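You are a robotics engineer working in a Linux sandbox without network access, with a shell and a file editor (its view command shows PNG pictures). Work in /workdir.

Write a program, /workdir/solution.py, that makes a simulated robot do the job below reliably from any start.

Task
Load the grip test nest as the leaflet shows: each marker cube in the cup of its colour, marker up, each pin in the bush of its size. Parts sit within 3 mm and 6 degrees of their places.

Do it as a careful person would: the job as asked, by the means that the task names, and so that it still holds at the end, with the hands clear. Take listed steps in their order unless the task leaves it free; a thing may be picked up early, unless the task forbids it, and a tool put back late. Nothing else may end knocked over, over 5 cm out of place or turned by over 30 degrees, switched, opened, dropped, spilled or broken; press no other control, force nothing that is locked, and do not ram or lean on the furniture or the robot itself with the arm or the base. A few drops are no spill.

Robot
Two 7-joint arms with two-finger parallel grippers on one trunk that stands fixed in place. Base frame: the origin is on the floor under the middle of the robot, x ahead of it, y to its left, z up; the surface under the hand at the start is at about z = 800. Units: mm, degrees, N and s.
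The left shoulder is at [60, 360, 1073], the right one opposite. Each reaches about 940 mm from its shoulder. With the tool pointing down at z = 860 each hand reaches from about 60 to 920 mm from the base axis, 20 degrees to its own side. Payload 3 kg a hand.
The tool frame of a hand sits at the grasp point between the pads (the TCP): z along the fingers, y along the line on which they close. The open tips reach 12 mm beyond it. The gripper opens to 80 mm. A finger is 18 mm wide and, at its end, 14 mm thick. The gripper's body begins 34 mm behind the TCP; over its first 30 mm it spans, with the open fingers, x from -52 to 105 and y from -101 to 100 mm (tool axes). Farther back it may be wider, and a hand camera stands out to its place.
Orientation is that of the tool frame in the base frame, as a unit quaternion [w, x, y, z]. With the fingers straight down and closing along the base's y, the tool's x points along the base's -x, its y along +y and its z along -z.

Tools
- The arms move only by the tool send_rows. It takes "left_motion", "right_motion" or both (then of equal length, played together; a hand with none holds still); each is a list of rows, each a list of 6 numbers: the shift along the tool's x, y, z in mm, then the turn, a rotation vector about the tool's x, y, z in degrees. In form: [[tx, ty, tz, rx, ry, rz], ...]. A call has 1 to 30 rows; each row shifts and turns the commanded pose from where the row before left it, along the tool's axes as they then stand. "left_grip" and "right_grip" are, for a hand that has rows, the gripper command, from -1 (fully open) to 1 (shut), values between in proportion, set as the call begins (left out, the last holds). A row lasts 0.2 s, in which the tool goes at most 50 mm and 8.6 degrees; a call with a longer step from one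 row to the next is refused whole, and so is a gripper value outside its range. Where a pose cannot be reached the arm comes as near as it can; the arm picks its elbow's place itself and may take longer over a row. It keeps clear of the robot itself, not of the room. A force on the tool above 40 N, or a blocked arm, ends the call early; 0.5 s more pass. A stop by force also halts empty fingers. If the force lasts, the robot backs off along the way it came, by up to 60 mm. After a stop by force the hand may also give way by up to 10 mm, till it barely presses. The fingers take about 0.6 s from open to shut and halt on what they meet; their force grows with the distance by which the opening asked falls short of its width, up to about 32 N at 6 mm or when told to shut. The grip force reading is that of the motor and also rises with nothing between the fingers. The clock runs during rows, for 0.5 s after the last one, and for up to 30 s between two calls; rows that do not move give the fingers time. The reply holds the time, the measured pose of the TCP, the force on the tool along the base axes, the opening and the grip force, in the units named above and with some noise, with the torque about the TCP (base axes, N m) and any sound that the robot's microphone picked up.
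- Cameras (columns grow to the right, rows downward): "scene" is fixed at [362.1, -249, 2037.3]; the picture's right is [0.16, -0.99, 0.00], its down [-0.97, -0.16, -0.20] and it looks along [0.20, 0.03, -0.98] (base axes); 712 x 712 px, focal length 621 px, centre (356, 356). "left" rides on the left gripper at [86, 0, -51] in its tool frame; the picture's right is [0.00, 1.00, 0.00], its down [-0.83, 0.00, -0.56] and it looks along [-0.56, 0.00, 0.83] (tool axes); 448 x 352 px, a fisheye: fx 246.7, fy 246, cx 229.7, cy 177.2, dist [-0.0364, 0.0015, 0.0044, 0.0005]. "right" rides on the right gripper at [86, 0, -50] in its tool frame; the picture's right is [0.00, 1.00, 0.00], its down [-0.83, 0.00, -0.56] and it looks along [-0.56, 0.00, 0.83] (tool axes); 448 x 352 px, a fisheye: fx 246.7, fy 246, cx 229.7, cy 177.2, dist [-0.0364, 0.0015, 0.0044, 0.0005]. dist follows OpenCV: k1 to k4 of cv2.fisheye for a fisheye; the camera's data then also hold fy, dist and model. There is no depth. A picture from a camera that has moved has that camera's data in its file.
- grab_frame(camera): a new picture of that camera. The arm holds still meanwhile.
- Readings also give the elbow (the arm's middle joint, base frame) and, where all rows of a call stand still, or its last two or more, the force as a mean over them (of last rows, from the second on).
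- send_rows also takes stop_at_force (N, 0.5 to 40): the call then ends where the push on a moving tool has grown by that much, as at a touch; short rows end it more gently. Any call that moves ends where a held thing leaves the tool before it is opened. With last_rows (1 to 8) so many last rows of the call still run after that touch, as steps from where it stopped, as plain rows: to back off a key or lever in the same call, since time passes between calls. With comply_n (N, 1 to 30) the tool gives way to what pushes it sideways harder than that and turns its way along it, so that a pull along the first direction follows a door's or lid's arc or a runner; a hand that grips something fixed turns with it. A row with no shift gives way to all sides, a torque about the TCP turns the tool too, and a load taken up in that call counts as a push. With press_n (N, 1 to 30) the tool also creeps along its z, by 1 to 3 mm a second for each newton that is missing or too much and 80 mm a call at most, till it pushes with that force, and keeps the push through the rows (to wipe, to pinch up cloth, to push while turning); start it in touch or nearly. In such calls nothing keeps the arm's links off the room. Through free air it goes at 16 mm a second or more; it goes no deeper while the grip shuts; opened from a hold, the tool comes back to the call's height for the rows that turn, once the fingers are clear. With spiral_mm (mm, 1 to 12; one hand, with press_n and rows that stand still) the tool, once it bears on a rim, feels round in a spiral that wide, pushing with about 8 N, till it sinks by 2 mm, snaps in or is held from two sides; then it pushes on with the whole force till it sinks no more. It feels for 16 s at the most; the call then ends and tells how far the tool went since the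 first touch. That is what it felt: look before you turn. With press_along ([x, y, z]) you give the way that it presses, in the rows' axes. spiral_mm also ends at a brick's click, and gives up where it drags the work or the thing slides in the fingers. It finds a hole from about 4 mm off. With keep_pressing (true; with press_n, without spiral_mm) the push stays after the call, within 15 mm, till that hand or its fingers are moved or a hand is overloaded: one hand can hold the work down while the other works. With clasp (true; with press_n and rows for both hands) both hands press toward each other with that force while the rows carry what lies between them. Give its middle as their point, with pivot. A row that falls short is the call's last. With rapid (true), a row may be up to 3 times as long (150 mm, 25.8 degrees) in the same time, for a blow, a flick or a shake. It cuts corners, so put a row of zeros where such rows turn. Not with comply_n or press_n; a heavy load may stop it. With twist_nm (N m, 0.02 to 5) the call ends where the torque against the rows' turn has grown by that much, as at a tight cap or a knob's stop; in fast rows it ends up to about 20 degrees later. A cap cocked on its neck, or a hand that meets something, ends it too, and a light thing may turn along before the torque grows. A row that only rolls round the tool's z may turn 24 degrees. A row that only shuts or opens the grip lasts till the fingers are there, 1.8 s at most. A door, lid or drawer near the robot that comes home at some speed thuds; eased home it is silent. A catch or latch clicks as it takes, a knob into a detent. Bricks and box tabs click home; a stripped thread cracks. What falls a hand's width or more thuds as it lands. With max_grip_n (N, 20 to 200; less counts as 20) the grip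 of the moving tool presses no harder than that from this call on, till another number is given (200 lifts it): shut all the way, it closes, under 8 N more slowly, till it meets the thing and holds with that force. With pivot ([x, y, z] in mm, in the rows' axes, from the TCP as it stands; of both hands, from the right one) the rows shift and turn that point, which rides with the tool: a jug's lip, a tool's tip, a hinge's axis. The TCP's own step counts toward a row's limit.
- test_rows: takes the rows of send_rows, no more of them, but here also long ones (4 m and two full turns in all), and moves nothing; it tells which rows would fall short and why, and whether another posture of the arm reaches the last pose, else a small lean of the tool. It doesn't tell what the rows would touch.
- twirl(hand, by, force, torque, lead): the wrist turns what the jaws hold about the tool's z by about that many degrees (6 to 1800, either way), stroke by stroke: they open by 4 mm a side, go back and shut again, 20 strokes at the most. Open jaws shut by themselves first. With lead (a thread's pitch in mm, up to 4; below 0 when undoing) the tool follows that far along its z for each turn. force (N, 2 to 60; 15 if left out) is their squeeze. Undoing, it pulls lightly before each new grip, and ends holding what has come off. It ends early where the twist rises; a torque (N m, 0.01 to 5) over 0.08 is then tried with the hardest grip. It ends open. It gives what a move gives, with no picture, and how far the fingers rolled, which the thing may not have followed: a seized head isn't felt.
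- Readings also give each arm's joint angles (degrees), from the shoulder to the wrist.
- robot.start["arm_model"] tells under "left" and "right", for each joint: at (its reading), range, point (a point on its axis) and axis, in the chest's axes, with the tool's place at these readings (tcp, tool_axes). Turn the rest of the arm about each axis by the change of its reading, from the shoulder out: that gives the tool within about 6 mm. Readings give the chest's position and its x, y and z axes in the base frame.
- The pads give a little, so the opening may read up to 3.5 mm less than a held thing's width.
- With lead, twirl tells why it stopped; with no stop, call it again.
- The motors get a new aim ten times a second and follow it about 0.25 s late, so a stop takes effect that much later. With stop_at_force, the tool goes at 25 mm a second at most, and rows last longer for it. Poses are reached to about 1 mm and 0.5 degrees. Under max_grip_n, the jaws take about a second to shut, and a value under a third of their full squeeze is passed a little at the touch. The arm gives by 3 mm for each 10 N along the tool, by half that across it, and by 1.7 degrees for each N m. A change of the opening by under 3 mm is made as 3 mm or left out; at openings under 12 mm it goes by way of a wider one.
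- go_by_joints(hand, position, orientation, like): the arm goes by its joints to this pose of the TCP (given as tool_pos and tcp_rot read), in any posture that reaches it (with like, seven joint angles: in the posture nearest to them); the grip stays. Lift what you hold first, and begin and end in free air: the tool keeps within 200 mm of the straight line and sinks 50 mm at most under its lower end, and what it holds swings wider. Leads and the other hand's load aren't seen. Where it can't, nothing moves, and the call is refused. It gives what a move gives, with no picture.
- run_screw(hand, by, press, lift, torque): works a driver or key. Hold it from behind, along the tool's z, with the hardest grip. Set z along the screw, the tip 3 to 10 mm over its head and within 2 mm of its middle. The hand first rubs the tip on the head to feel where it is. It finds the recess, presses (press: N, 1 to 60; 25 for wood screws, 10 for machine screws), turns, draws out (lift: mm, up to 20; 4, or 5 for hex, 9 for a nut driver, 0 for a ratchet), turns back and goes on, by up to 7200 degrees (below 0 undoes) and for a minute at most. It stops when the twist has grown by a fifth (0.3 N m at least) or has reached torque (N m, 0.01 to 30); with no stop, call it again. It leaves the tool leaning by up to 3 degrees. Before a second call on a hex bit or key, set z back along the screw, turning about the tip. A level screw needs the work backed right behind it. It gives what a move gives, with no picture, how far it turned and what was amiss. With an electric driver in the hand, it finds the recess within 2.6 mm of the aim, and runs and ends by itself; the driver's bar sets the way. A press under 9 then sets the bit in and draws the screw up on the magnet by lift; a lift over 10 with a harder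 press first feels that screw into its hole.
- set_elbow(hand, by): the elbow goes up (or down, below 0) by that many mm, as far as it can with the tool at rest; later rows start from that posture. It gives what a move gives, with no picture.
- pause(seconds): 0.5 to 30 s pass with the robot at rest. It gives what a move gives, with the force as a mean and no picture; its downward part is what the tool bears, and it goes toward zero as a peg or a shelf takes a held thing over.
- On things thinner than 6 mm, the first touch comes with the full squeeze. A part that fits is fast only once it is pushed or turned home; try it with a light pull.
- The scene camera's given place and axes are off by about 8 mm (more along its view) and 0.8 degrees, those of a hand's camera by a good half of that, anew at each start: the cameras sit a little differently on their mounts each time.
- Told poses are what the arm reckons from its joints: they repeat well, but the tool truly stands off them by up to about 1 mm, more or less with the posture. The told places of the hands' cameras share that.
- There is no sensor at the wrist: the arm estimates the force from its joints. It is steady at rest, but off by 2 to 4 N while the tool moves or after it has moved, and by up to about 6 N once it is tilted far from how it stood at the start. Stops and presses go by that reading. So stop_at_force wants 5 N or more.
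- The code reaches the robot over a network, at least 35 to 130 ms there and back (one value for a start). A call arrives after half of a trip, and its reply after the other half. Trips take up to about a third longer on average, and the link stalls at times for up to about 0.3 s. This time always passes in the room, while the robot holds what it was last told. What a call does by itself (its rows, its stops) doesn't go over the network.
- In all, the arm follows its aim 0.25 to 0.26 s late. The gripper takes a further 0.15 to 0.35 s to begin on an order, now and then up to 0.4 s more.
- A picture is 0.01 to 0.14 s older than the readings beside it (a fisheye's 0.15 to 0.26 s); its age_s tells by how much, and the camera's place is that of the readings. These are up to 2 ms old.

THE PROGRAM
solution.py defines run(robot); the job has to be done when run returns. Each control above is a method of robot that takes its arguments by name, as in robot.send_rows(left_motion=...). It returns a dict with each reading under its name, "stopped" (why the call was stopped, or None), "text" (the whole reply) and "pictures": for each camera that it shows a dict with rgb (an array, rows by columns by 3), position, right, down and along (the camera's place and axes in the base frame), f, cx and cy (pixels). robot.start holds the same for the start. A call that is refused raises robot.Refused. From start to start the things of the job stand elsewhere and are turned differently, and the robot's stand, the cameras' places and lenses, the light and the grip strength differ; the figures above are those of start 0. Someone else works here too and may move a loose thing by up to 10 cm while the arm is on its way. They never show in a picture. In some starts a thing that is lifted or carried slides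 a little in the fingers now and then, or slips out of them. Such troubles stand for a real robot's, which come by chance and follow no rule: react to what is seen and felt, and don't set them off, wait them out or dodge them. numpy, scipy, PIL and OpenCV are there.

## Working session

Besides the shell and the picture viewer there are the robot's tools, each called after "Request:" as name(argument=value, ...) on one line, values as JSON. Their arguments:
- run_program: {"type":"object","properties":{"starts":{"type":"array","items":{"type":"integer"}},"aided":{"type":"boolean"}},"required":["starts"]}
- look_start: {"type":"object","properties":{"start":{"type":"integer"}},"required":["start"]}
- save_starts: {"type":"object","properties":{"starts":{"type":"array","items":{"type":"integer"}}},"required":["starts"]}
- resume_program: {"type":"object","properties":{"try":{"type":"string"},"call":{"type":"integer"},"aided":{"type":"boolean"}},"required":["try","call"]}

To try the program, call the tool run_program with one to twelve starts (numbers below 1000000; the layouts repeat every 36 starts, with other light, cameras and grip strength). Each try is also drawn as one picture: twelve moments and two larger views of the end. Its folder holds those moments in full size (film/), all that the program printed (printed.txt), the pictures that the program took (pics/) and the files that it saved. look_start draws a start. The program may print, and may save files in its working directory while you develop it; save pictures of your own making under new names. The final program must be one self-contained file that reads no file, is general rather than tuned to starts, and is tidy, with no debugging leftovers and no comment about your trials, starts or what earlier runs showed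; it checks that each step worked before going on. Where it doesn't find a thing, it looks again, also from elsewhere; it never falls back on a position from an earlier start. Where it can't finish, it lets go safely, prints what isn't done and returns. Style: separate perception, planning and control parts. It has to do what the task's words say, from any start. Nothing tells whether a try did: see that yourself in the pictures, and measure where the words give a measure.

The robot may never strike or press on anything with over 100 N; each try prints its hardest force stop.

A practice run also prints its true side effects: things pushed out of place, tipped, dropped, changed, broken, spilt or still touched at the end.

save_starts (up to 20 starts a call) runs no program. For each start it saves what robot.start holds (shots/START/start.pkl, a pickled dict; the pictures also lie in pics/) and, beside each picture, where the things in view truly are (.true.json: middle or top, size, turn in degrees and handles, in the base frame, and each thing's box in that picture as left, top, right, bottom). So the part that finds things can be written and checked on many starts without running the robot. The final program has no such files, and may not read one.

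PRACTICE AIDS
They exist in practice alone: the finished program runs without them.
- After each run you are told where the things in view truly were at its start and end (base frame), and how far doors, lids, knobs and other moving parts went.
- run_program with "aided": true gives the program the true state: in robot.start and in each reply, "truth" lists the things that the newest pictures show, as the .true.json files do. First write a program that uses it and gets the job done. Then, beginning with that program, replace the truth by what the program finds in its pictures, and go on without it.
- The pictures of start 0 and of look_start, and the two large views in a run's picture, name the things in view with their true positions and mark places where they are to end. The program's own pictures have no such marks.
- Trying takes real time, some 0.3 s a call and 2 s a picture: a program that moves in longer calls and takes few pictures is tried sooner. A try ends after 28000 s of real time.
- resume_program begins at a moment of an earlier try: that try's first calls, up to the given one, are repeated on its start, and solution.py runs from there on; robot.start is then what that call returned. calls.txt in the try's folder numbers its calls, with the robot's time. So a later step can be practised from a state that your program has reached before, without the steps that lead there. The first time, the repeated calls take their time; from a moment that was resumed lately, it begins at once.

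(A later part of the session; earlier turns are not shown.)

```bash
cd /workdir && cat src/g_control.py
```

```text
# ======================================================================================
# Control
# ======================================================================================

STILL = [[0.0] * 6]
ROWS_PER_CALL = 30
TOUCH_FORCE, PUSH_FORCE = 7.0, 10.0
HOVER = 9.0  # of a held part over the rim of its seat, or over the bench, for the last look
ATTEMPTS = 30  # carries and setbacks for one part
ROUNDS = 3  # of loading and inspecting
SWEEP = [(x, y, SEARCH_Z) for y in (-800.0, -500.0, -200.0, 100.0, 400.0) for x in (450.0, 780.0)]


class Setback(Exception):
    """A step did not work, but the job can go on from a fresh look."""

    blame = 7.0  # the cost, in planning, of trying the same pose again


class Slip(Setback):
    """The part has left the fingers, which says little against the way it was held."""

    blame = 2.0


class Blocked(Setback):
    """The hand has met something where the way should have been free."""


class Missing(Exception):
    """A thing is nowhere to be seen."""


class Arm:
    """One arm with its gripper and camera, and the part that it holds."""

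    def __init__(self, robot, hand):
        self.robot, self.hand, self.mount = robot, hand, Mount()
        self.part = self.grip = None
        self.caution = 0.0  # added to the room that its paths leave
        self.misses = 0  # how often the part has failed to go down in its present grip
        self.note(robot.start)
        camera = View(robot.start["pictures"][hand], self.mount).told
        self.tool_from_camera = inverse(camera) @ self.tool

    def note(self, reply):
        w, x, y, z = reply[f"{self.hand}_tcp_rot"]
        self.tool = pose(reply[f"{self.hand}_tool_pos"], Rotation.from_quat((x, y, z, w)).as_matrix())
        self.opening = reply[f"{self.hand}_width"]
        self.joints = np.array(reply[f"{self.hand}_joint angles"])

    def call(self, control, **arguments):
        try:
            return getattr(self.robot, control)(**arguments)
        except self.robot.Refused as refusal:
            raise Setback(f"the robot refused {control}: {refusal}") from refusal

    def look(self):
        picture = self.call("grab_frame", camera=self.hand)["pictures"][self.hand]
        return View(picture, self.mount, self.tool_from_camera, self.opening)

    # Moving

    def send(self, rows, opening=None, **options):
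        """Plays the rows and returns why they were stopped, if they were."""
        if opening is not None:
            options[f"{self.hand}_grip"] = 1.0 - opening / 40.0
        for first in range(0, len(rows), ROWS_PER_CALL):
            options[f"{self.hand}_motion"] = rows[first:first + ROWS_PER_CALL]
            reply = self.call("send_rows", **options)
            self.note(reply)
            if self.part and self.opening < self.part.width - 4.5:
                self.part.whereabouts = pos(self.tool)
                self.part = self.grip = None
                raise Slip("it slipped out of the fingers")
            if reply["stopped"]:
                return reply["stopped"]
        return None

    def follow(self, poses, step=20.0, opening=None, **options):
        """Goes through the poses in free air."""
        rows = rows_along(np.array([self.tool, *poses]), step) + STILL
        stopped = self.send(rows, opening, **options)
        if stopped or not within(apart(self.tool, poses[-1]), (8.0, 4.0)):
            self.send(STILL * 3)
            self.caution += 25.0
            raise Blocked(stopped or f"the {self.hand} arm fell short of its aim")

    def sink_to(self, goal):
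        """Goes slowly down to the goal, ready to stop at a touch."""
        self.follow([goal], 5.0, stop_at_force=TOUCH_FORCE)

    def reaches(self, path):
        rows = rows_along(np.array([self.tool, *path]), 120.0, 25.0)[:ROWS_PER_CALL]
        return "fall short" not in self.call("test_rows", **{f"{self.hand}_motion": rows})["text"]

    def travel(self, goal, world, opening=None):
        """Goes over everything on the bench to the goal, or to as low above it as is safe."""
        body, obstacles = gripper(max(self.opening, opening or 0.0)), world.obstacles()
        if self.part:
            body += self.part.solid.placed(self.grip)
            obstacles += obstacles.placed(pose(SLIDE * Z))
        obstacles += keep_out(world, self.part)
        margin = min(self.caution, 100.0) + (16.0 if self.part else 24.0)
        for bend in (0.0, 0.5, 1.0):
            path = plan_path(self.hand, self.tool, self.joints[-1], goal, body, obstacles, margin, bend)
            if self.reaches(path):
                return self.follow(path, 30.0 if self.part else 45.0, opening)
        raise Setback(f"the way is out of the {self.hand} arm's reach")

    def park(self, world):
        """Goes out of the way, and brings back an elbow that has wandered."""
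        home = PARKED[self.hand]
        if apart(self.tool, home)[0] > 20.0:
            self.travel(home, world)
        if np.abs(self.joints - PARKED_JOINTS).max() > 6.0:
            x, y, z, w = Rotation.from_matrix(rot(home)).as_quat().tolist()
            self.note(self.call("go_by_joints", hand=self.hand, position=pos(home).tolist(),
                                orientation=[w, x, y, z], like=PARKED_JOINTS))

    def rise(self, height):
        self.follow([shifted(self.tool, height * way_out(self.tool))], 18.0)

    def feel_along(self, shift, step):
        """Goes slowly by the shift, or till it touches something."""
        poses = np.array([self.tool, shifted(self.tool, shift)])
        self.send(rows_along(poses, step), stop_at_force=TOUCH_FORCE)

    def press_down(self, rows, **options):
        self.send(STILL * rows, press_n=PUSH_FORCE, press_along=(-rot(self.tool)[2]).tolist(), **options)

    def height_over(self, goal):
        return pos(self.tool)[2] - pos(goal)[2]

    # Handling a part

    def take(self, part, place, grasp):
        """Lowers the open fingers round the part at that place, grips it and lifts it."""
        self.follow([shifted(grasp, 28.0 * way_out(grasp))])
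        self.feel_along(pos(grasp) - pos(self.tool), 3.5)
        if self.height_over(grasp) > 3.0:
            self.rise(36.0)
            raise Setback("the fingers met something on the way down")
        grip = clamped(part, inverse(self.tool) @ place)
        self.send(STILL * 6, opening=0.0)
        if not -4.0 < self.opening - part.width < 2.0:
            self.let_go(part)
            raise Setback("the fingers did not close on it squarely")
        self.part, self.grip, self.misses = part, grip, 0
        self.rise(36.0)

    def line_up(self, goal):
        """Sinks in short steps till the foot of the held part is right over its place."""
        foot = pos(self.grip) - self.part.drop(goal @ self.grip) * rot(goal)[2]
        for _ in range(3):
            error = (transform(goal, foot) - transform(self.tool, foot)) * (1, 1, 0)
            if np.linalg.norm(error) > 0.4:
                self.follow([shifted(self.tool, 0.6 * error - 1.7 * Z)])

    def set_down(self, goal, depth):
        """Lowers the held part by feel; depth is that of its seat, or 0 on the bench."""
        slack = depth / 2 if depth else 14.0
        self.feel_along(-(self.height_over(goal) + 9.0) * Z, 2.2)
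        if depth and self.height_over(goal) > slack:  # it may be on the chamfer
            self.press_down(15)
        if depth and self.part.round and -3.0 < self.height_over(goal) - depth < 5.0:  # on the rim
            self.press_down(3, spiral_mm=4.0)
        if not -6.5 < self.height_over(goal) < slack:
            self.misses += 1
            self.rise(depth + 25.0 - self.height_over(goal))
            raise Setback("it did not come to rest at the height of its place")

    def let_go(self, part):
        self.part = self.grip = None
        self.send(STILL * 4, opening=open_for(part))
        self.rise(65.0)


class Job:
    """Surveys the bench, loads the parts one by one and checks the result."""

    def __init__(self, robot):
        self.world, self.scene_mount = World(), Mount()
        self.arms = {hand: Arm(robot, hand) for hand in HANDS}
        self.first_overview = self.overview_before_part = None
        self.failures, self.searched = [], []

    def holding_arm(self):
        return next((arm for arm in self.arms.values() if arm.part), None)

    def make_way_for(self, hand):
        """Parks the arms, all but the one named."""
        for arm in self.arms.values():
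            if arm.hand != hand:
                arm.park(self.world)

    @contextlib.contextmanager
    def trying(self, arm, tool):
        """Holds a setback against the tool pose at which it came about."""
        try:
            yield
        except Setback as setback:
            self.failures.append(Failure(arm.hand, tool, setback.blame))
            raise

    @staticmethod
    def persist(step, tries=4):
        """Repeats a step that meets with a setback."""
        for _ in range(tries - 1):
            try:
                return step()
            except Setback as setback:
                print(f"Trying again: {setback}")
        return step()

    # Looking

    def scene_view(self):
        """A picture of the whole bench with the arms out of the way."""
        self.make_way_for(None)
        reply = self.arms["right"].call("grab_frame", camera="scene")
        return View(reply["pictures"]["scene"], self.scene_mount)

    def overview(self):
        view = self.scene_view()
        self.world.glance(view)
        return view

    def look_round(self, target, headings=(-60, 0, 60), distance=230.0, hand=None):
        """Views of a point from several sides, by the given hand or else the nearer one."""
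        hand = hand or min(HANDS, key=lambda side: np.linalg.norm(target - SHOULDERS[side]))
        self.make_way_for(hand)
        views = []
        for heading in headings:
            vantage = plan_view(self.world, hand, target, heading, distance)
            if vantage is not None:
                with contextlib.suppress(Setback):
                    self.arms[hand].travel(vantage, self.world)
                    views.append(self.arms[hand].look())
        return views

    def sweep(self):
        """Views of the whole bench from the hands, one after the other."""
        for point in np.array(SWEEP):
            yield from self.look_round(point, (0,), 330.0)

    def survey(self):
        """Finds the fixtures, and how the three cameras sit."""
        world = self.world
        overview = self.overview()
        for thing in world.fixtures:
            if thing.pose is None and not any(world.see(thing, [v], UPRIGHT) for v in self.sweep()):
                raise Setback(f"the {thing.name} was not found")
        racked, measured = world.contents(world.rack), []
        for hand, things, beside in (("right", [world.nest], world.bench),
                                     ("left", racked or [world.rack], world.block)):
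            middle = np.mean([pos(thing.pose) for thing in things], axis=0)
            views = self.look_round(middle, (-50, 0, 50), 260.0, hand)
            if len(views) < 2 or not world.calibrate_hand(things, views):
                raise Setback(f"the {hand} camera's views do not agree")
            measured += things + [beside] * world.see(beside, views, ON_LEVEL, CLEAR_FIT)
        self.first_overview = self.scene_view()
        world.calibrate_scene(self.first_overview, measured)
        for part in world.contents(None):
            world.see(part, [self.first_overview], ON_LEVEL)

    def search_at(self, part, spot):
        self.searched.append(spot)
        views = self.look_round(spot)
        return bool(views) and self.world.discover(part, views, spot)

    def find(self, part):
        """Follows up what the overview suggests, then goes over the whole bench."""
        earlier = [self.overview_before_part, self.first_overview]
        leads = self.world.leads(part, self.overview(), earlier, PARKED_ARMS, self.searched)
        if any(self.search_at(part, spot) for spot in leads[:8]):
            return
        for view in self.sweep():
            if any(self.search_at(part, spot) for spot in self.world.coloured_spots(part, view)[:2]):
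                return
        raise Missing("it was not found")

    def inspect(self):
        world = self.world
        self.overview()
        views = self.look_round(pos(world.nest.pose) + 40.0 * Z, (-40, 40), hand="right")
        if not views:
            raise Setback("the nest could not be looked at")
        for part in world.contents(world.nest):
            world.confirm(part, views)

    # Loading

    def fetch(self, part):
        """Picks the part up, after a look from just above it."""
        world = self.world
        for _ in range(4):
            if part.pose is None:
                self.find(part)
            if part.holder is world.nest:
                return
            plan, expected = plan_transfer(world, part, self.failures), part.pose
            if plan is None:
                world.forget(part)
                raise Setback("no hand can take it where it is")
            self.make_way_for(plan.hand)
            arm, grasp = self.arms[plan.hand], expected @ inverse(plan.grip)
            with self.trying(arm, grasp):
                arm.travel(shifted(grasp, 70.0 * way_out(grasp)), world, open_for(part))
                seen = world.see(part, [arm.look()])
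                if not seen:
                    self.overview()
                if within(part.misfit(part.pose, expected), (6.0, 6.0)):
                    place = world.at_rest(part)
                    world.forget(part)
                    if seen:
                        return arm.take(part, place, place @ inverse(plan.grip))
        raise Setback("it does not stay in one place")

    def aim(self, arm, plan, nest_at_planning):
        """Looks at the held part and the nest; returns the tool pose that puts the part in place."""
        view, nest = arm.look(), self.world.nest
        arm.grip = see_held(arm.part, arm.grip, view)
        target = plan.target
        if plan.seated:
            view.hand += arm.part.solid.grown(1.0).placed(view.tool @ arm.grip)
            if not self.world.see(nest, [view], ON_LEVEL if arm.part.round else TRACK):
                arm.caution += 50.0
                raise Setback("the nest is not in sight")
            target = nest.pose @ inverse(nest_at_planning) @ target
        return target @ inverse(arm.grip)

    def approach(self, arm, plan, depth):
        """Brings the part close over its place; returns the goal, or None if that has changed."""
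        nest, planned = self.world.nest.pose, plan.target @ inverse(arm.grip)
        arm.travel(shifted(planned, (depth + 20.0) * Z), self.world)
        rough = self.aim(arm, plan, nest)
        if not within(apart(rough, planned), (10.0, 6.0)):
            return None
        arm.sink_to(shifted(rough, (depth + HOVER) * Z))
        if not plan.seated:
            return rough
        goal = self.aim(arm, plan, nest)
        if not within(apart(goal, rough), (4.0, 2.0)):
            return None
        arm.line_up(goal)
        return goal

    def deliver(self, arm, to_seat=True):
        """Puts the held part into its seat or, where a new grip is needed, on the bench."""
        world, part = self.world, arm.part
        plan = plan_place(world, part, arm.hand, arm.grip[None], np.zeros(1), pos(arm.tool),
                          self.failures, to_seat and arm.misses < 2)
        if plan is None:
            raise Setback("there is no place for it")
        depth = world.nest.depth(part) if plan.seated else 0.0
        with self.trying(arm, plan.target @ inverse(arm.grip)):
            goal = self.approach(arm, plan, depth)
            if goal is None:
                return
            arm.set_down(goal, depth)
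        world.put(part, goal @ arm.grip)
        world.set_holder(part, world.nest if plan.seated else None)
        arm.let_go(part)
        if plan.seated:
            world.confirm(part, [arm.look()])

    def load(self, part):
        self.failures, self.searched = [], []
        for arm in self.arms.values():
            arm.caution = 0.0
        self.overview_before_part = self.persist(self.overview)
        for _ in range(ATTEMPTS):
            try:
                if self.holding_arm():
                    self.deliver(self.holding_arm())
                elif part.holder is self.world.nest:
                    break
                else:
                    self.fetch(part)
            except Setback as setback:
                print(f"{part.name}: {setback}")
                if isinstance(setback, Blocked):
                    with contextlib.suppress(Setback):
                        self.overview()
            except Missing as missing:
                print(f"{part.name}: {missing}")
                break
        self.empty_hands()

    def empty_hands(self):
        """Sets down a part that is still held: on a bare spot, or else straight below."""
        for _ in range(4):
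            if self.holding_arm():
                with contextlib.suppress(Setback):
                    self.deliver(self.holding_arm(), to_seat=False)
        arm = self.holding_arm()
        if arm:
            with contextlib.suppress(Setback):
                arm.feel_along((TABLE_Z - pos(arm.tool)[2]) * Z, 3.5)
                arm.let_go(arm.part)

    def run(self):
        try:
            self.persist(self.survey)
            for _ in range(ROUNDS):
                if self.world.to_do():
                    for part in self.world.to_do():
                        self.load(part)
                    self.persist(self.inspect)
        except Setback as setback:
            print(f"Stopping: {setback}")
        for arm in self.arms.values():
            with contextlib.suppress(Setback):
                arm.park(self.world)
        names = ", ".join(part.name for part in self.world.to_do())
        print(f"Not done. Not in the nest: {names}." if names else "All parts are in the nest.")


def run(robot):
    Job(robot).run()
```

```bash
cd /workdir && cat src/c_view.py src/d_detect.py
```

```text
# ======================================================================================
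# Perception
# ======================================================================================


class Mount:
    """How a camera truly sits, relative to the place that is told for it."""

    def __init__(self):
        self.offset = np.eye(4)


class View:
    """One picture, balanced so that the bench is a neutral grey of 1, with its camera model."""

    def __init__(self, picture, mount, tool_from_camera=None, opening=80.0):
        axes = np.array([picture["right"], picture["down"], picture["along"]], float).T
        self.told = pose(picture["position"], Rotation.from_matrix(axes).as_matrix())
        self.mount, self.tool, self.hand = mount, None, Boxes()
        if tool_from_camera is not None:
            self.tool = self.told @ tool_from_camera
            self.hand = (PALM + fingers(opening)).grown(1.0).placed(self.tool)
        self.focal = np.array([picture["f"], picture.get("fy", picture["f"])])
        self.centre = np.array([picture["cx"], picture["cy"]])
        self.fisheye = picture["dist"] if picture.get("model") == "fisheye" else None
        self.rgb = picture["rgb"]
        image = cv2.GaussianBlur(self.rgb.astype(np.float32), (0, 0), 0.6)
        pixels = image[::4, ::4].reshape(-1, 3)
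        low, high = np.percentile(pixels.sum(1), (55, 85))
        grey = np.median(pixels[(pixels.sum(1) >= low) & (pixels.sum(1) <= high)], axis=0)
        self.image = image / np.maximum(grey, 1.0)

    @property
    def camera(self):
        return self.told @ self.mount.offset

    @property
    def eye(self):
        return pos(self.camera)

    def bend(self, angle):
        return np.polyval([*self.fisheye[::-1], 1.0], angle * angle)

    def project(self, points):
        local = (points - self.eye) @ rot(self.camera)
        if self.fisheye is None:
            return local[..., :2] / np.maximum(local[..., 2:], 1.0) * self.focal + self.centre
        radius = np.linalg.norm(local[..., :2], axis=-1, keepdims=True) + 1e-9
        angle = np.arctan2(radius, local[..., 2:])
        return local[..., :2] * angle * self.bend(angle) / radius * self.focal + self.centre

    def rays(self, pixels):
        plane = (np.asarray(pixels, float) - self.centre) / self.focal
        radius = np.linalg.norm(plane, axis=-1, keepdims=True) + 1e-9
        angle = np.arctan(radius)
        if self.fisheye is not None:
            for _ in range(6):
                angle = radius / self.bend(angle)
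        local = np.concatenate([plane * np.sin(angle) / radius, np.cos(angle)], axis=-1)
        return local @ rot(self.camera).T

    def on_level(self, pixels, z):
        """Where the rays of these pixels meet the level plane at height z."""
        rays = self.rays(pixels)
        return self.eye + rays * (z - self.eye[2]) / np.minimum(rays[..., 2:], -0.02)

    def within(self, pixels, margin=4):
        inside = ((pixels > margin) & (pixels < np.array(self.rgb.shape[1::-1]) - 1 - margin)).all(-1)
        if self.fisheye is not None:
            inside &= np.linalg.norm(pixels - self.centre, axis=-1) < 232 - margin
        return inside

    def sample(self, pixels, image=None):
        """The image at a two-dimensional array of pixels."""
        return cv2.remap(self.image if image is None else image, pixels.astype(np.float32), None,
                         cv2.INTER_LINEAR, borderMode=cv2.BORDER_CONSTANT)

    def chroma(self):
        """Hue and saturation of each pixel."""
        a, b = np.moveaxis(self.image @ HUE_AXES.T.astype(np.float32), 2, 0)
        return np.degrees(np.arctan2(b, a)), np.hypot(a, b) / (self.image.mean(2) + 0.1)

    def likeness(self, name):
        """From 0 to 1, how much each pixel has the named thing's colour."""
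        (hue, saturation), (middle, spread) = self.chroma, HUES[name]
        strong = np.clip((saturation - 0.14) / 0.16, 0.0, 1.0)
        return (strong * np.exp(-(wrap(hue - middle) / spread) ** 4)).astype(np.float32)

    def shows(self, points, others):
        """Which points are in the picture and hidden neither by the hand nor by the others."""
        return self.within(self.project(points)) & ~(self.hand + others).hide(points, self.eye)


def visible_edges(thing, place, view, others):
    own = Boxes() if thing.convex else thing.solid.grown(-0.3).placed(place)
    group = place_edges(thing.edges(transform(inverse(place), view.eye)), place)
    return pick_edges(group, view.shows(group.points, others + own))


# Edge samples matched in a picture: the model's points, the pixels found for them, the edges'
# normals in the picture, the trust in each, and how many samples were looked for.
Matches = namedtuple("Matches", "points pixels normals weights sought")


def match_edges(view, group, window):
    """Finds each model edge in the picture, within window pixels across it."""
    if not len(group.points):
        return Matches(np.zeros((0, 3)), np.zeros((0, 2)), np.zeros((0, 2)), np.zeros(0), 0)
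    pixels = view.project(group.points)
    along = unit(view.project(group.points + 0.1 * group.along) - pixels)
    normals = along[:, ::-1] * (1, -1)
    inward = view.project(group.points + 0.1 * group.inward) - pixels
    normals *= np.sign(np.sum(normals * inward, 1, keepdims=True) + 1e-12)
    steps = np.arange(-np.ceil(2 * window) - 2, np.ceil(2 * window) + 3) / 2
    track = pixels[:, None] + steps[:, None] * normals[:, None]
    profile = np.mean([view.sample(track + k * along[:, None]) for k in (-1.3, 0, 1.3)], axis=0)
    slope, steps = profile[:, 2:] - profile[:, :-2], steps[2:-2]
    response = np.where(group.contrast.any(1)[:, None], np.einsum("nkc,nc->nk", slope, group.contrast),
                        np.sqrt(np.mean(slope ** 2, axis=2)))
    before, here, after = response[:, :-2], response[:, 1:-1], response[:, 2:]
    peaks = np.where((here > before) & (here >= after) & (here > 0.012), here, 0.0)
    best = (np.sqrt(peaks) * np.exp(-(steps / window) ** 2)).argmax(1)
    rows = np.arange(len(best))
    found = peaks[rows, best] > 0
    before, here, after = before[rows, best], here[rows, best], after[rows, best]
    offset = steps[best] + 0.25 * (before - after) / np.minimum(before - 2 * here + after, -1e-9)
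    return Matches(group.points[found], (pixels + offset[:, None] * normals)[found], normals[found],
                   np.minimum(here[found] / 0.05, 1.0), len(found))


def freedom(shift=30.0, lift=30.0, tilt=20.0, spin=20.0):
    """How far a fit may take a pose from its first guess, along and about the base axes."""
    return np.array([shift, shift, lift, tilt, tilt, spin])


ON_LEVEL = freedom(lift=0.05, tilt=0.01)
UPRIGHT = freedom(tilt=0.01)
TRACK = freedom(lift=1.0, tilt=0.2)
ANY_WAY = freedom()
MOUNT_PLAY = np.array([4.0, 4.0, 4.0, 0.5, 0.5, 0.5])
COARSE, FINE = (8.0, 5.0, 3.0, 2.0, 1.5), (3.0, 2.0, 1.5)
PIXEL_NOISE, EDGE_BLEED = 0.5, 0.5

# A fitted pose, the share of the model's edges that the pictures confirm, and their number.
Fit = namedtuple("Fit", "pose share count")


def twist_between(a, b):
    return np.r_[pos(b) - pos(a), to_rotvec(rot(b) @ rot(a).T)]


def edge_errors(view, matches, points):
    """The pixel errors across the edges, and their gradients with respect to the points."""
    pixels = view.project(points)
    gradient = np.stack([np.sum((view.project(points + 0.05 * axis) - pixels) * matches.normals, 1)
                         for axis in np.eye(3)], axis=1) / 0.05
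    return np.sum((pixels - matches.pixels) * matches.normals, 1), gradient


def fit_together(guesses, views, others, play, windows=COARSE, mount=None, axes=np.eye(3)):
    """Fits things, given as (thing, pose) pairs, to the views; also their mount, if given.

    play is the freedom of each pose along and about the given axes.
    """
    places = [place.copy() for _, place in guesses]
    whiten = np.kron(np.eye(2), axes.T) / play[:, None]
    for window in windows:
        sightings = []
        for (index, (thing, _)), view in itertools.product(enumerate(guesses), views):
            rest = Boxes.join(t.solid.placed(p) for (t, _), p in zip(guesses, places) if t is not thing)
            matches = match_edges(view, visible_edges(thing, places[index], view, others + rest), window)
            sightings.append((index, view, matches, transform(inverse(places[index]), matches.points)))
        for _ in range(3):
            size = 6 * len(places) + 6
            normal, right = np.zeros((size, size)), np.zeros(size)
            for index, view, matches, local in sightings:
                points = transform(places[index], local)
                error, gradient = edge_errors(view, matches, points)
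                jacobian = np.zeros((len(error), size))
                jacobian[:, 6 * index:6 * index + 6] = np.c_[
                    gradient, np.radians(np.cross(points - pos(places[index]), gradient))]
                if mount:
                    jacobian[:, -6:] = -np.c_[gradient @ rot(view.told), np.radians(
                        np.cross(points - view.eye, gradient)) @ rot(view.told)]
                weight = matches.weights / (1 + (error / max(0.4, window / 3)) ** 2) / PIXEL_NOISE ** 2
                # Light and blur move all edges in or out alike, which must not count as size.
                common = weight @ jacobian / (weight.sum() + 1 / EDGE_BLEED ** 2)
                weighted = weight[:, None] * (jacobian - common)
                normal += weighted.T @ jacobian
                right -= weighted.T @ error
            priors = [(whiten, twist_between(guess, place)) for (_, guess), place in zip(guesses, places)]
            priors.append((np.diag(1 / MOUNT_PLAY), twist_between(np.eye(4), (mount or Mount()).offset)))
            for index, (scale, offset) in enumerate(priors):
                block = slice(6 * index, 6 * index + 6)
                normal[block, block] += scale.T @ scale
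                right[block] -= scale.T @ scale @ offset
            for index, (thing, _) in enumerate(guesses):
                if thing.round:
                    axis, block = rot(places[index])[:, 2], slice(6 * index + 3, 6 * index + 6)
                    normal[block, block] += 1e4 * np.outer(axis, axis)
            *steps, mount_step = np.linalg.solve(normal, right).reshape(-1, 6)
            places = [nudged(place, step) for place, step in zip(places, steps)]
            if mount:
                mount.offset = nudged(mount.offset, mount_step)
    confirmed, sought = np.zeros(len(places)), np.zeros(len(places))
    for index, view, matches, local in sightings:
        error = edge_errors(view, matches, transform(places[index], local))[0]
        error -= np.clip(np.median(error), -EDGE_BLEED, EDGE_BLEED) if len(error) else 0.0
        confirmed[index] += np.sum(np.minimum(2 * matches.weights, 1.0) * (np.abs(error) < 1.0))
        sought[index] += matches.sought
    return [Fit(place, good / max(total, 1), good) for place, good, total in zip(places, confirmed, sought)]


def nudged(place, twist):
    return pose(pos(place) + twist[:3], from_rotvec(twist[3:]) @ rot(place))


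def fit(thing, guess, views, others, play, windows=COARSE, axes=np.eye(3)):
    return fit_together([(thing, guess)], views, others, play, windows, axes=axes)[0]


# ---- First guesses from a whole picture ----


def marker_corners(view, marker):
    """The corners, in pixels, of each place where the picture shows this marker."""
    zoom = 3 if view.fisheye is None else 2
    codes = cv2.aruco.Dictionary.getByteListFromBits(marker.bits)
    settings = cv2.aruco.DetectorParameters()
    settings.adaptiveThreshWinSizeMin, settings.adaptiveThreshWinSizeMax = 11, 51
    settings.adaptiveThreshWinSizeStep = 20
    settings.polygonalApproxAccuracyRate = 0.06
    settings.minMarkerDistanceRate = 0.02
    settings.errorCorrectionRate = 1.0
    settings.perspectiveRemoveIgnoredMarginPerCell = 0.25
    settings.perspectiveRemovePixelPerCell = 8
    detector = cv2.aruco.ArucoDetector(cv2.aruco.Dictionary(codes, len(marker.bits), 2), settings)
    grey = cv2.resize(view.rgb.min(2), None, fx=zoom, fy=zoom, interpolation=cv2.INTER_CUBIC)
    return [(corners[0] + 0.5) / zoom - 0.5 for corners in detector.detectMarkers(grey)[0]]


def rigid_match(local, seen):
    """The level pose that lays the local points on the seen ones."""
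    a, b = local - local.mean(0), seen - seen.mean(0)
    yaw = np.degrees(np.arctan2(np.sum(np.cross(a, b)[:, 2]), np.sum(a[:, :2] * b[:, :2])))
    return pose(seen.mean(0) - turn(Z, yaw) @ local.mean(0), turn(Z, yaw))


def level_markers(view, marker, z):
    """Poses of the marker, taken to lie level at height z."""
    spots = [view.on_level(corners, z) for corners in marker_corners(view, marker)]
    sides = [np.linalg.norm(spot - np.roll(spot, 1, axis=0), axis=1) for spot in spots]
    return [rigid_match(marker.corners, spot) for spot, side in zip(spots, sides)
            if np.abs(side / marker.side - 1).max() < 0.3]


def free_markers(view, marker):
    """Poses of the marker, however it lies; each sighting allows two."""
    places = []
    for corners in marker_corners(view, marker):
        rays = view.rays(corners)
        facing = pose(view.eye, turn_onto(Z, unit(rays.mean(0))))
        local = rays @ rot(facing)
        _, turns, shifts, _ = cv2.solvePnPGeneric(
            marker.corners.astype(float), np.ascontiguousarray(local[:, :2] / local[:, 2:]),
            np.eye(3), None, flags=cv2.SOLVEPNP_IPPE_SQUARE)
        places += [facing @ pose(t.ravel(), cv2.Rodrigues(r)[0]) for r, t in zip(turns, shifts)]
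    return places


def level_grid(centre, reach, step, z):
    """A square of points at height z; rows run along y and columns along x."""
    steps = np.arange(-reach, reach + step / 2, step)
    return np.stack(np.broadcast_arrays(centre[0] + steps, centre[1] + steps[:, None], z), axis=-1)


def nest_guess(view, nest):
    """The pose that puts a ring of each cup's colour where that cup belongs."""
    step, centre = 4.0, view.on_level(view.centre, TABLE_Z)
    reach = 700.0 if view.fisheye is None else 360.0
    radius = np.linalg.norm(level_grid((0, 0), 40, step, 0), axis=2)
    ring, off = (radius > 19) & (radius < 32), (radius < 12) | (radius > 36)
    kernel = (ring / ring.sum() - 0.6 * off / off.sum()).astype(np.float32)
    rings = {}
    for name, (_, _, floor, _) in nest.CUPS.items():
        grid = level_grid(centre, reach, step, floor + nest.CUP_DEPTH)
        rings[name] = np.clip(cv2.filter2D(view.sample(view.project(grid), view.likeness(name)), -1, kernel), 0, 0.45)
    best = (-1.0, None)
    for yaw in np.arange(0.0, 360.0, 3.0):
        total = 0.0
        for name, plane in rings.items():
            dx, dy, _ = turn(Z, yaw) @ pos(nest.cup(name)) / step
            total = total + cv2.warpAffine(plane, np.float32([[1, 0, -dx], [0, 1, -dy]]), plane.shape)
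        x, y, _ = grid[np.unravel_index(total.argmax(), total.shape)]
        best = max(best, (total.max(), flat(x, y, TABLE_Z, yaw)), key=lambda entry: entry[0])
    return best[1]


def colour_patches(view, name, z, known=Boxes()):
    """Patches of a part's colour and size, as points at height z, but not on the known solids."""
    mask = view.likeness(name) > 0.5
    if len(known.halves) and len(rows):
        mask[rows, columns] = ~known.hide(view.on_level(np.c_[columns, rows], TABLE_Z), view.eye)
    mask = cv2.morphologyEx(mask.astype(np.uint8), cv2.MORPH_OPEN, np.ones((2, 2), np.uint8))
    count, labels = cv2.connectedComponents(mask)
    patches = []
    for label in range(1, count):
        points = view.on_level(np.argwhere(labels == label)[:, ::-1], z)
        distance = np.linalg.norm(points.mean(0) - view.eye)
        area = len(points) * (distance / view.focal[0]) ** 2
        if 120 < area < 4500 and len(points) >= 25 and (view.fisheye is None or distance < 650):
            patches.append(points)
    return sorted(patches, key=len, reverse=True)[:8]


def changed_spots(view, earlier, z):
    """Where something of a part's size has come or gone between two pictures.

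    Returns points at height z, each with its strength as a multiple of the pictures' grain.
    """
    change = view.image - earlier.image
    detail = cv2.GaussianBlur(change, (0, 0), 1.0) - cv2.GaussianBlur(change, (0, 0), 8.0)
    detail = np.abs(detail).max(2)
    strength = cv2.GaussianBlur(np.minimum(detail, 0.15), (0, 0), 5.0)
    grain = np.median(strength) + 1e-4
    peaks = (strength == cv2.dilate(strength, np.ones((25, 25)))) & (strength > 1.8 * grain)
    spots = []
    for row, column in np.argwhere(peaks):
        weights = np.zeros_like(detail)
        near = np.s_[max(row - 20, 0):row + 21, max(column - 20, 0):column + 21]
        weights[near] = np.clip(detail[near] - 0.3 * strength[row, column] - grain, 1e-6, 0.1)
        moments = cv2.moments(weights)
        middle = np.array([moments["m10"], moments["m01"]]) / moments["m00"]
        spots.append((view.on_level(middle, z), strength[row, column] / grain))
    return spots


def marker_contrast(cube, place, views, others):
    """How much brighter the marker's white cells are than its black ones; None if out of sight."""
    points = transform(place, cube.marker.centres + cube.HALF * Z)
    contrasts = []
    for view in views:
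        if unit(view.eye - points.mean(0)) @ rot(place)[:, 2] > 0.2 and view.shows(points, others).mean() > 0.6:
            values = view.sample(view.project(points)[None])[0].min(1)
            contrasts.append(values[cube.marker.white].mean() - values[~cube.marker.white].mean())
    return max(contrasts, default=None)


def with_marker(cube, place, views, others):
    """Of the 24 poses that fill the same room, the one that has the marker where it is."""
    def evidence(candidate):
        contrast = marker_contrast(cube, candidate, views, others)
        return 0.12 - 0.02 * rot(candidate)[2, 2] if contrast is None else contrast
    return max(place @ pose(rotation=Rotation.create_group("O").as_matrix()), key=evidence)


def block_guesses(view, block, stored):
    """Poses of the pin block that put its coloured pins on patches of their colours."""
    z = TABLE_Z + block.FLOOR + 44.0
    spots = {pin.name: [patch.mean(0) for patch in colour_patches(view, pin.name, z)]
             for pin in stored if pin.name in HUES}
    holes = {name: np.array([block.HOLES[name], 0.0, z - TABLE_Z]) for name in spots}
    if len(spots) == 2:
        local = np.array(list(holes.values()))
        return [rigid_match(local, np.array(pair)) for pair in itertools.product(*spots.values())
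                if abs(np.linalg.norm(pair[0] - pair[1]) - np.linalg.norm(local[0] - local[1])) < 14]
    return [pose(spot, turn(Z, yaw)) @ pose(-holes[name])
            for name in spots for spot in spots[name][:3] for yaw in range(0, 360, 12)]


def best_fit(thing, guesses, views, others, play, keep=3, windows=COARSE, axes=np.eye(3)):
    """Tries each guess briefly, fits the likeliest in full and returns the best, or None."""
    if len(guesses) > keep:
        trials = [fit(thing, guess, views, others, play, (windows[0], 3.0), axes) for guess in guesses]
        guesses = [trial.pose for trial in sorted(trials, key=merit, reverse=True)[:keep]]
    return max((fit(thing, guess, views, others, play, windows, axes) for guess in guesses),
               key=merit, default=None)


def merit(result):
    """A fit's share of confirmed edges, lessened where few of them were in sight."""
    return 0.0 if result is None else result.share * result.count / (result.count + 6.0)
```

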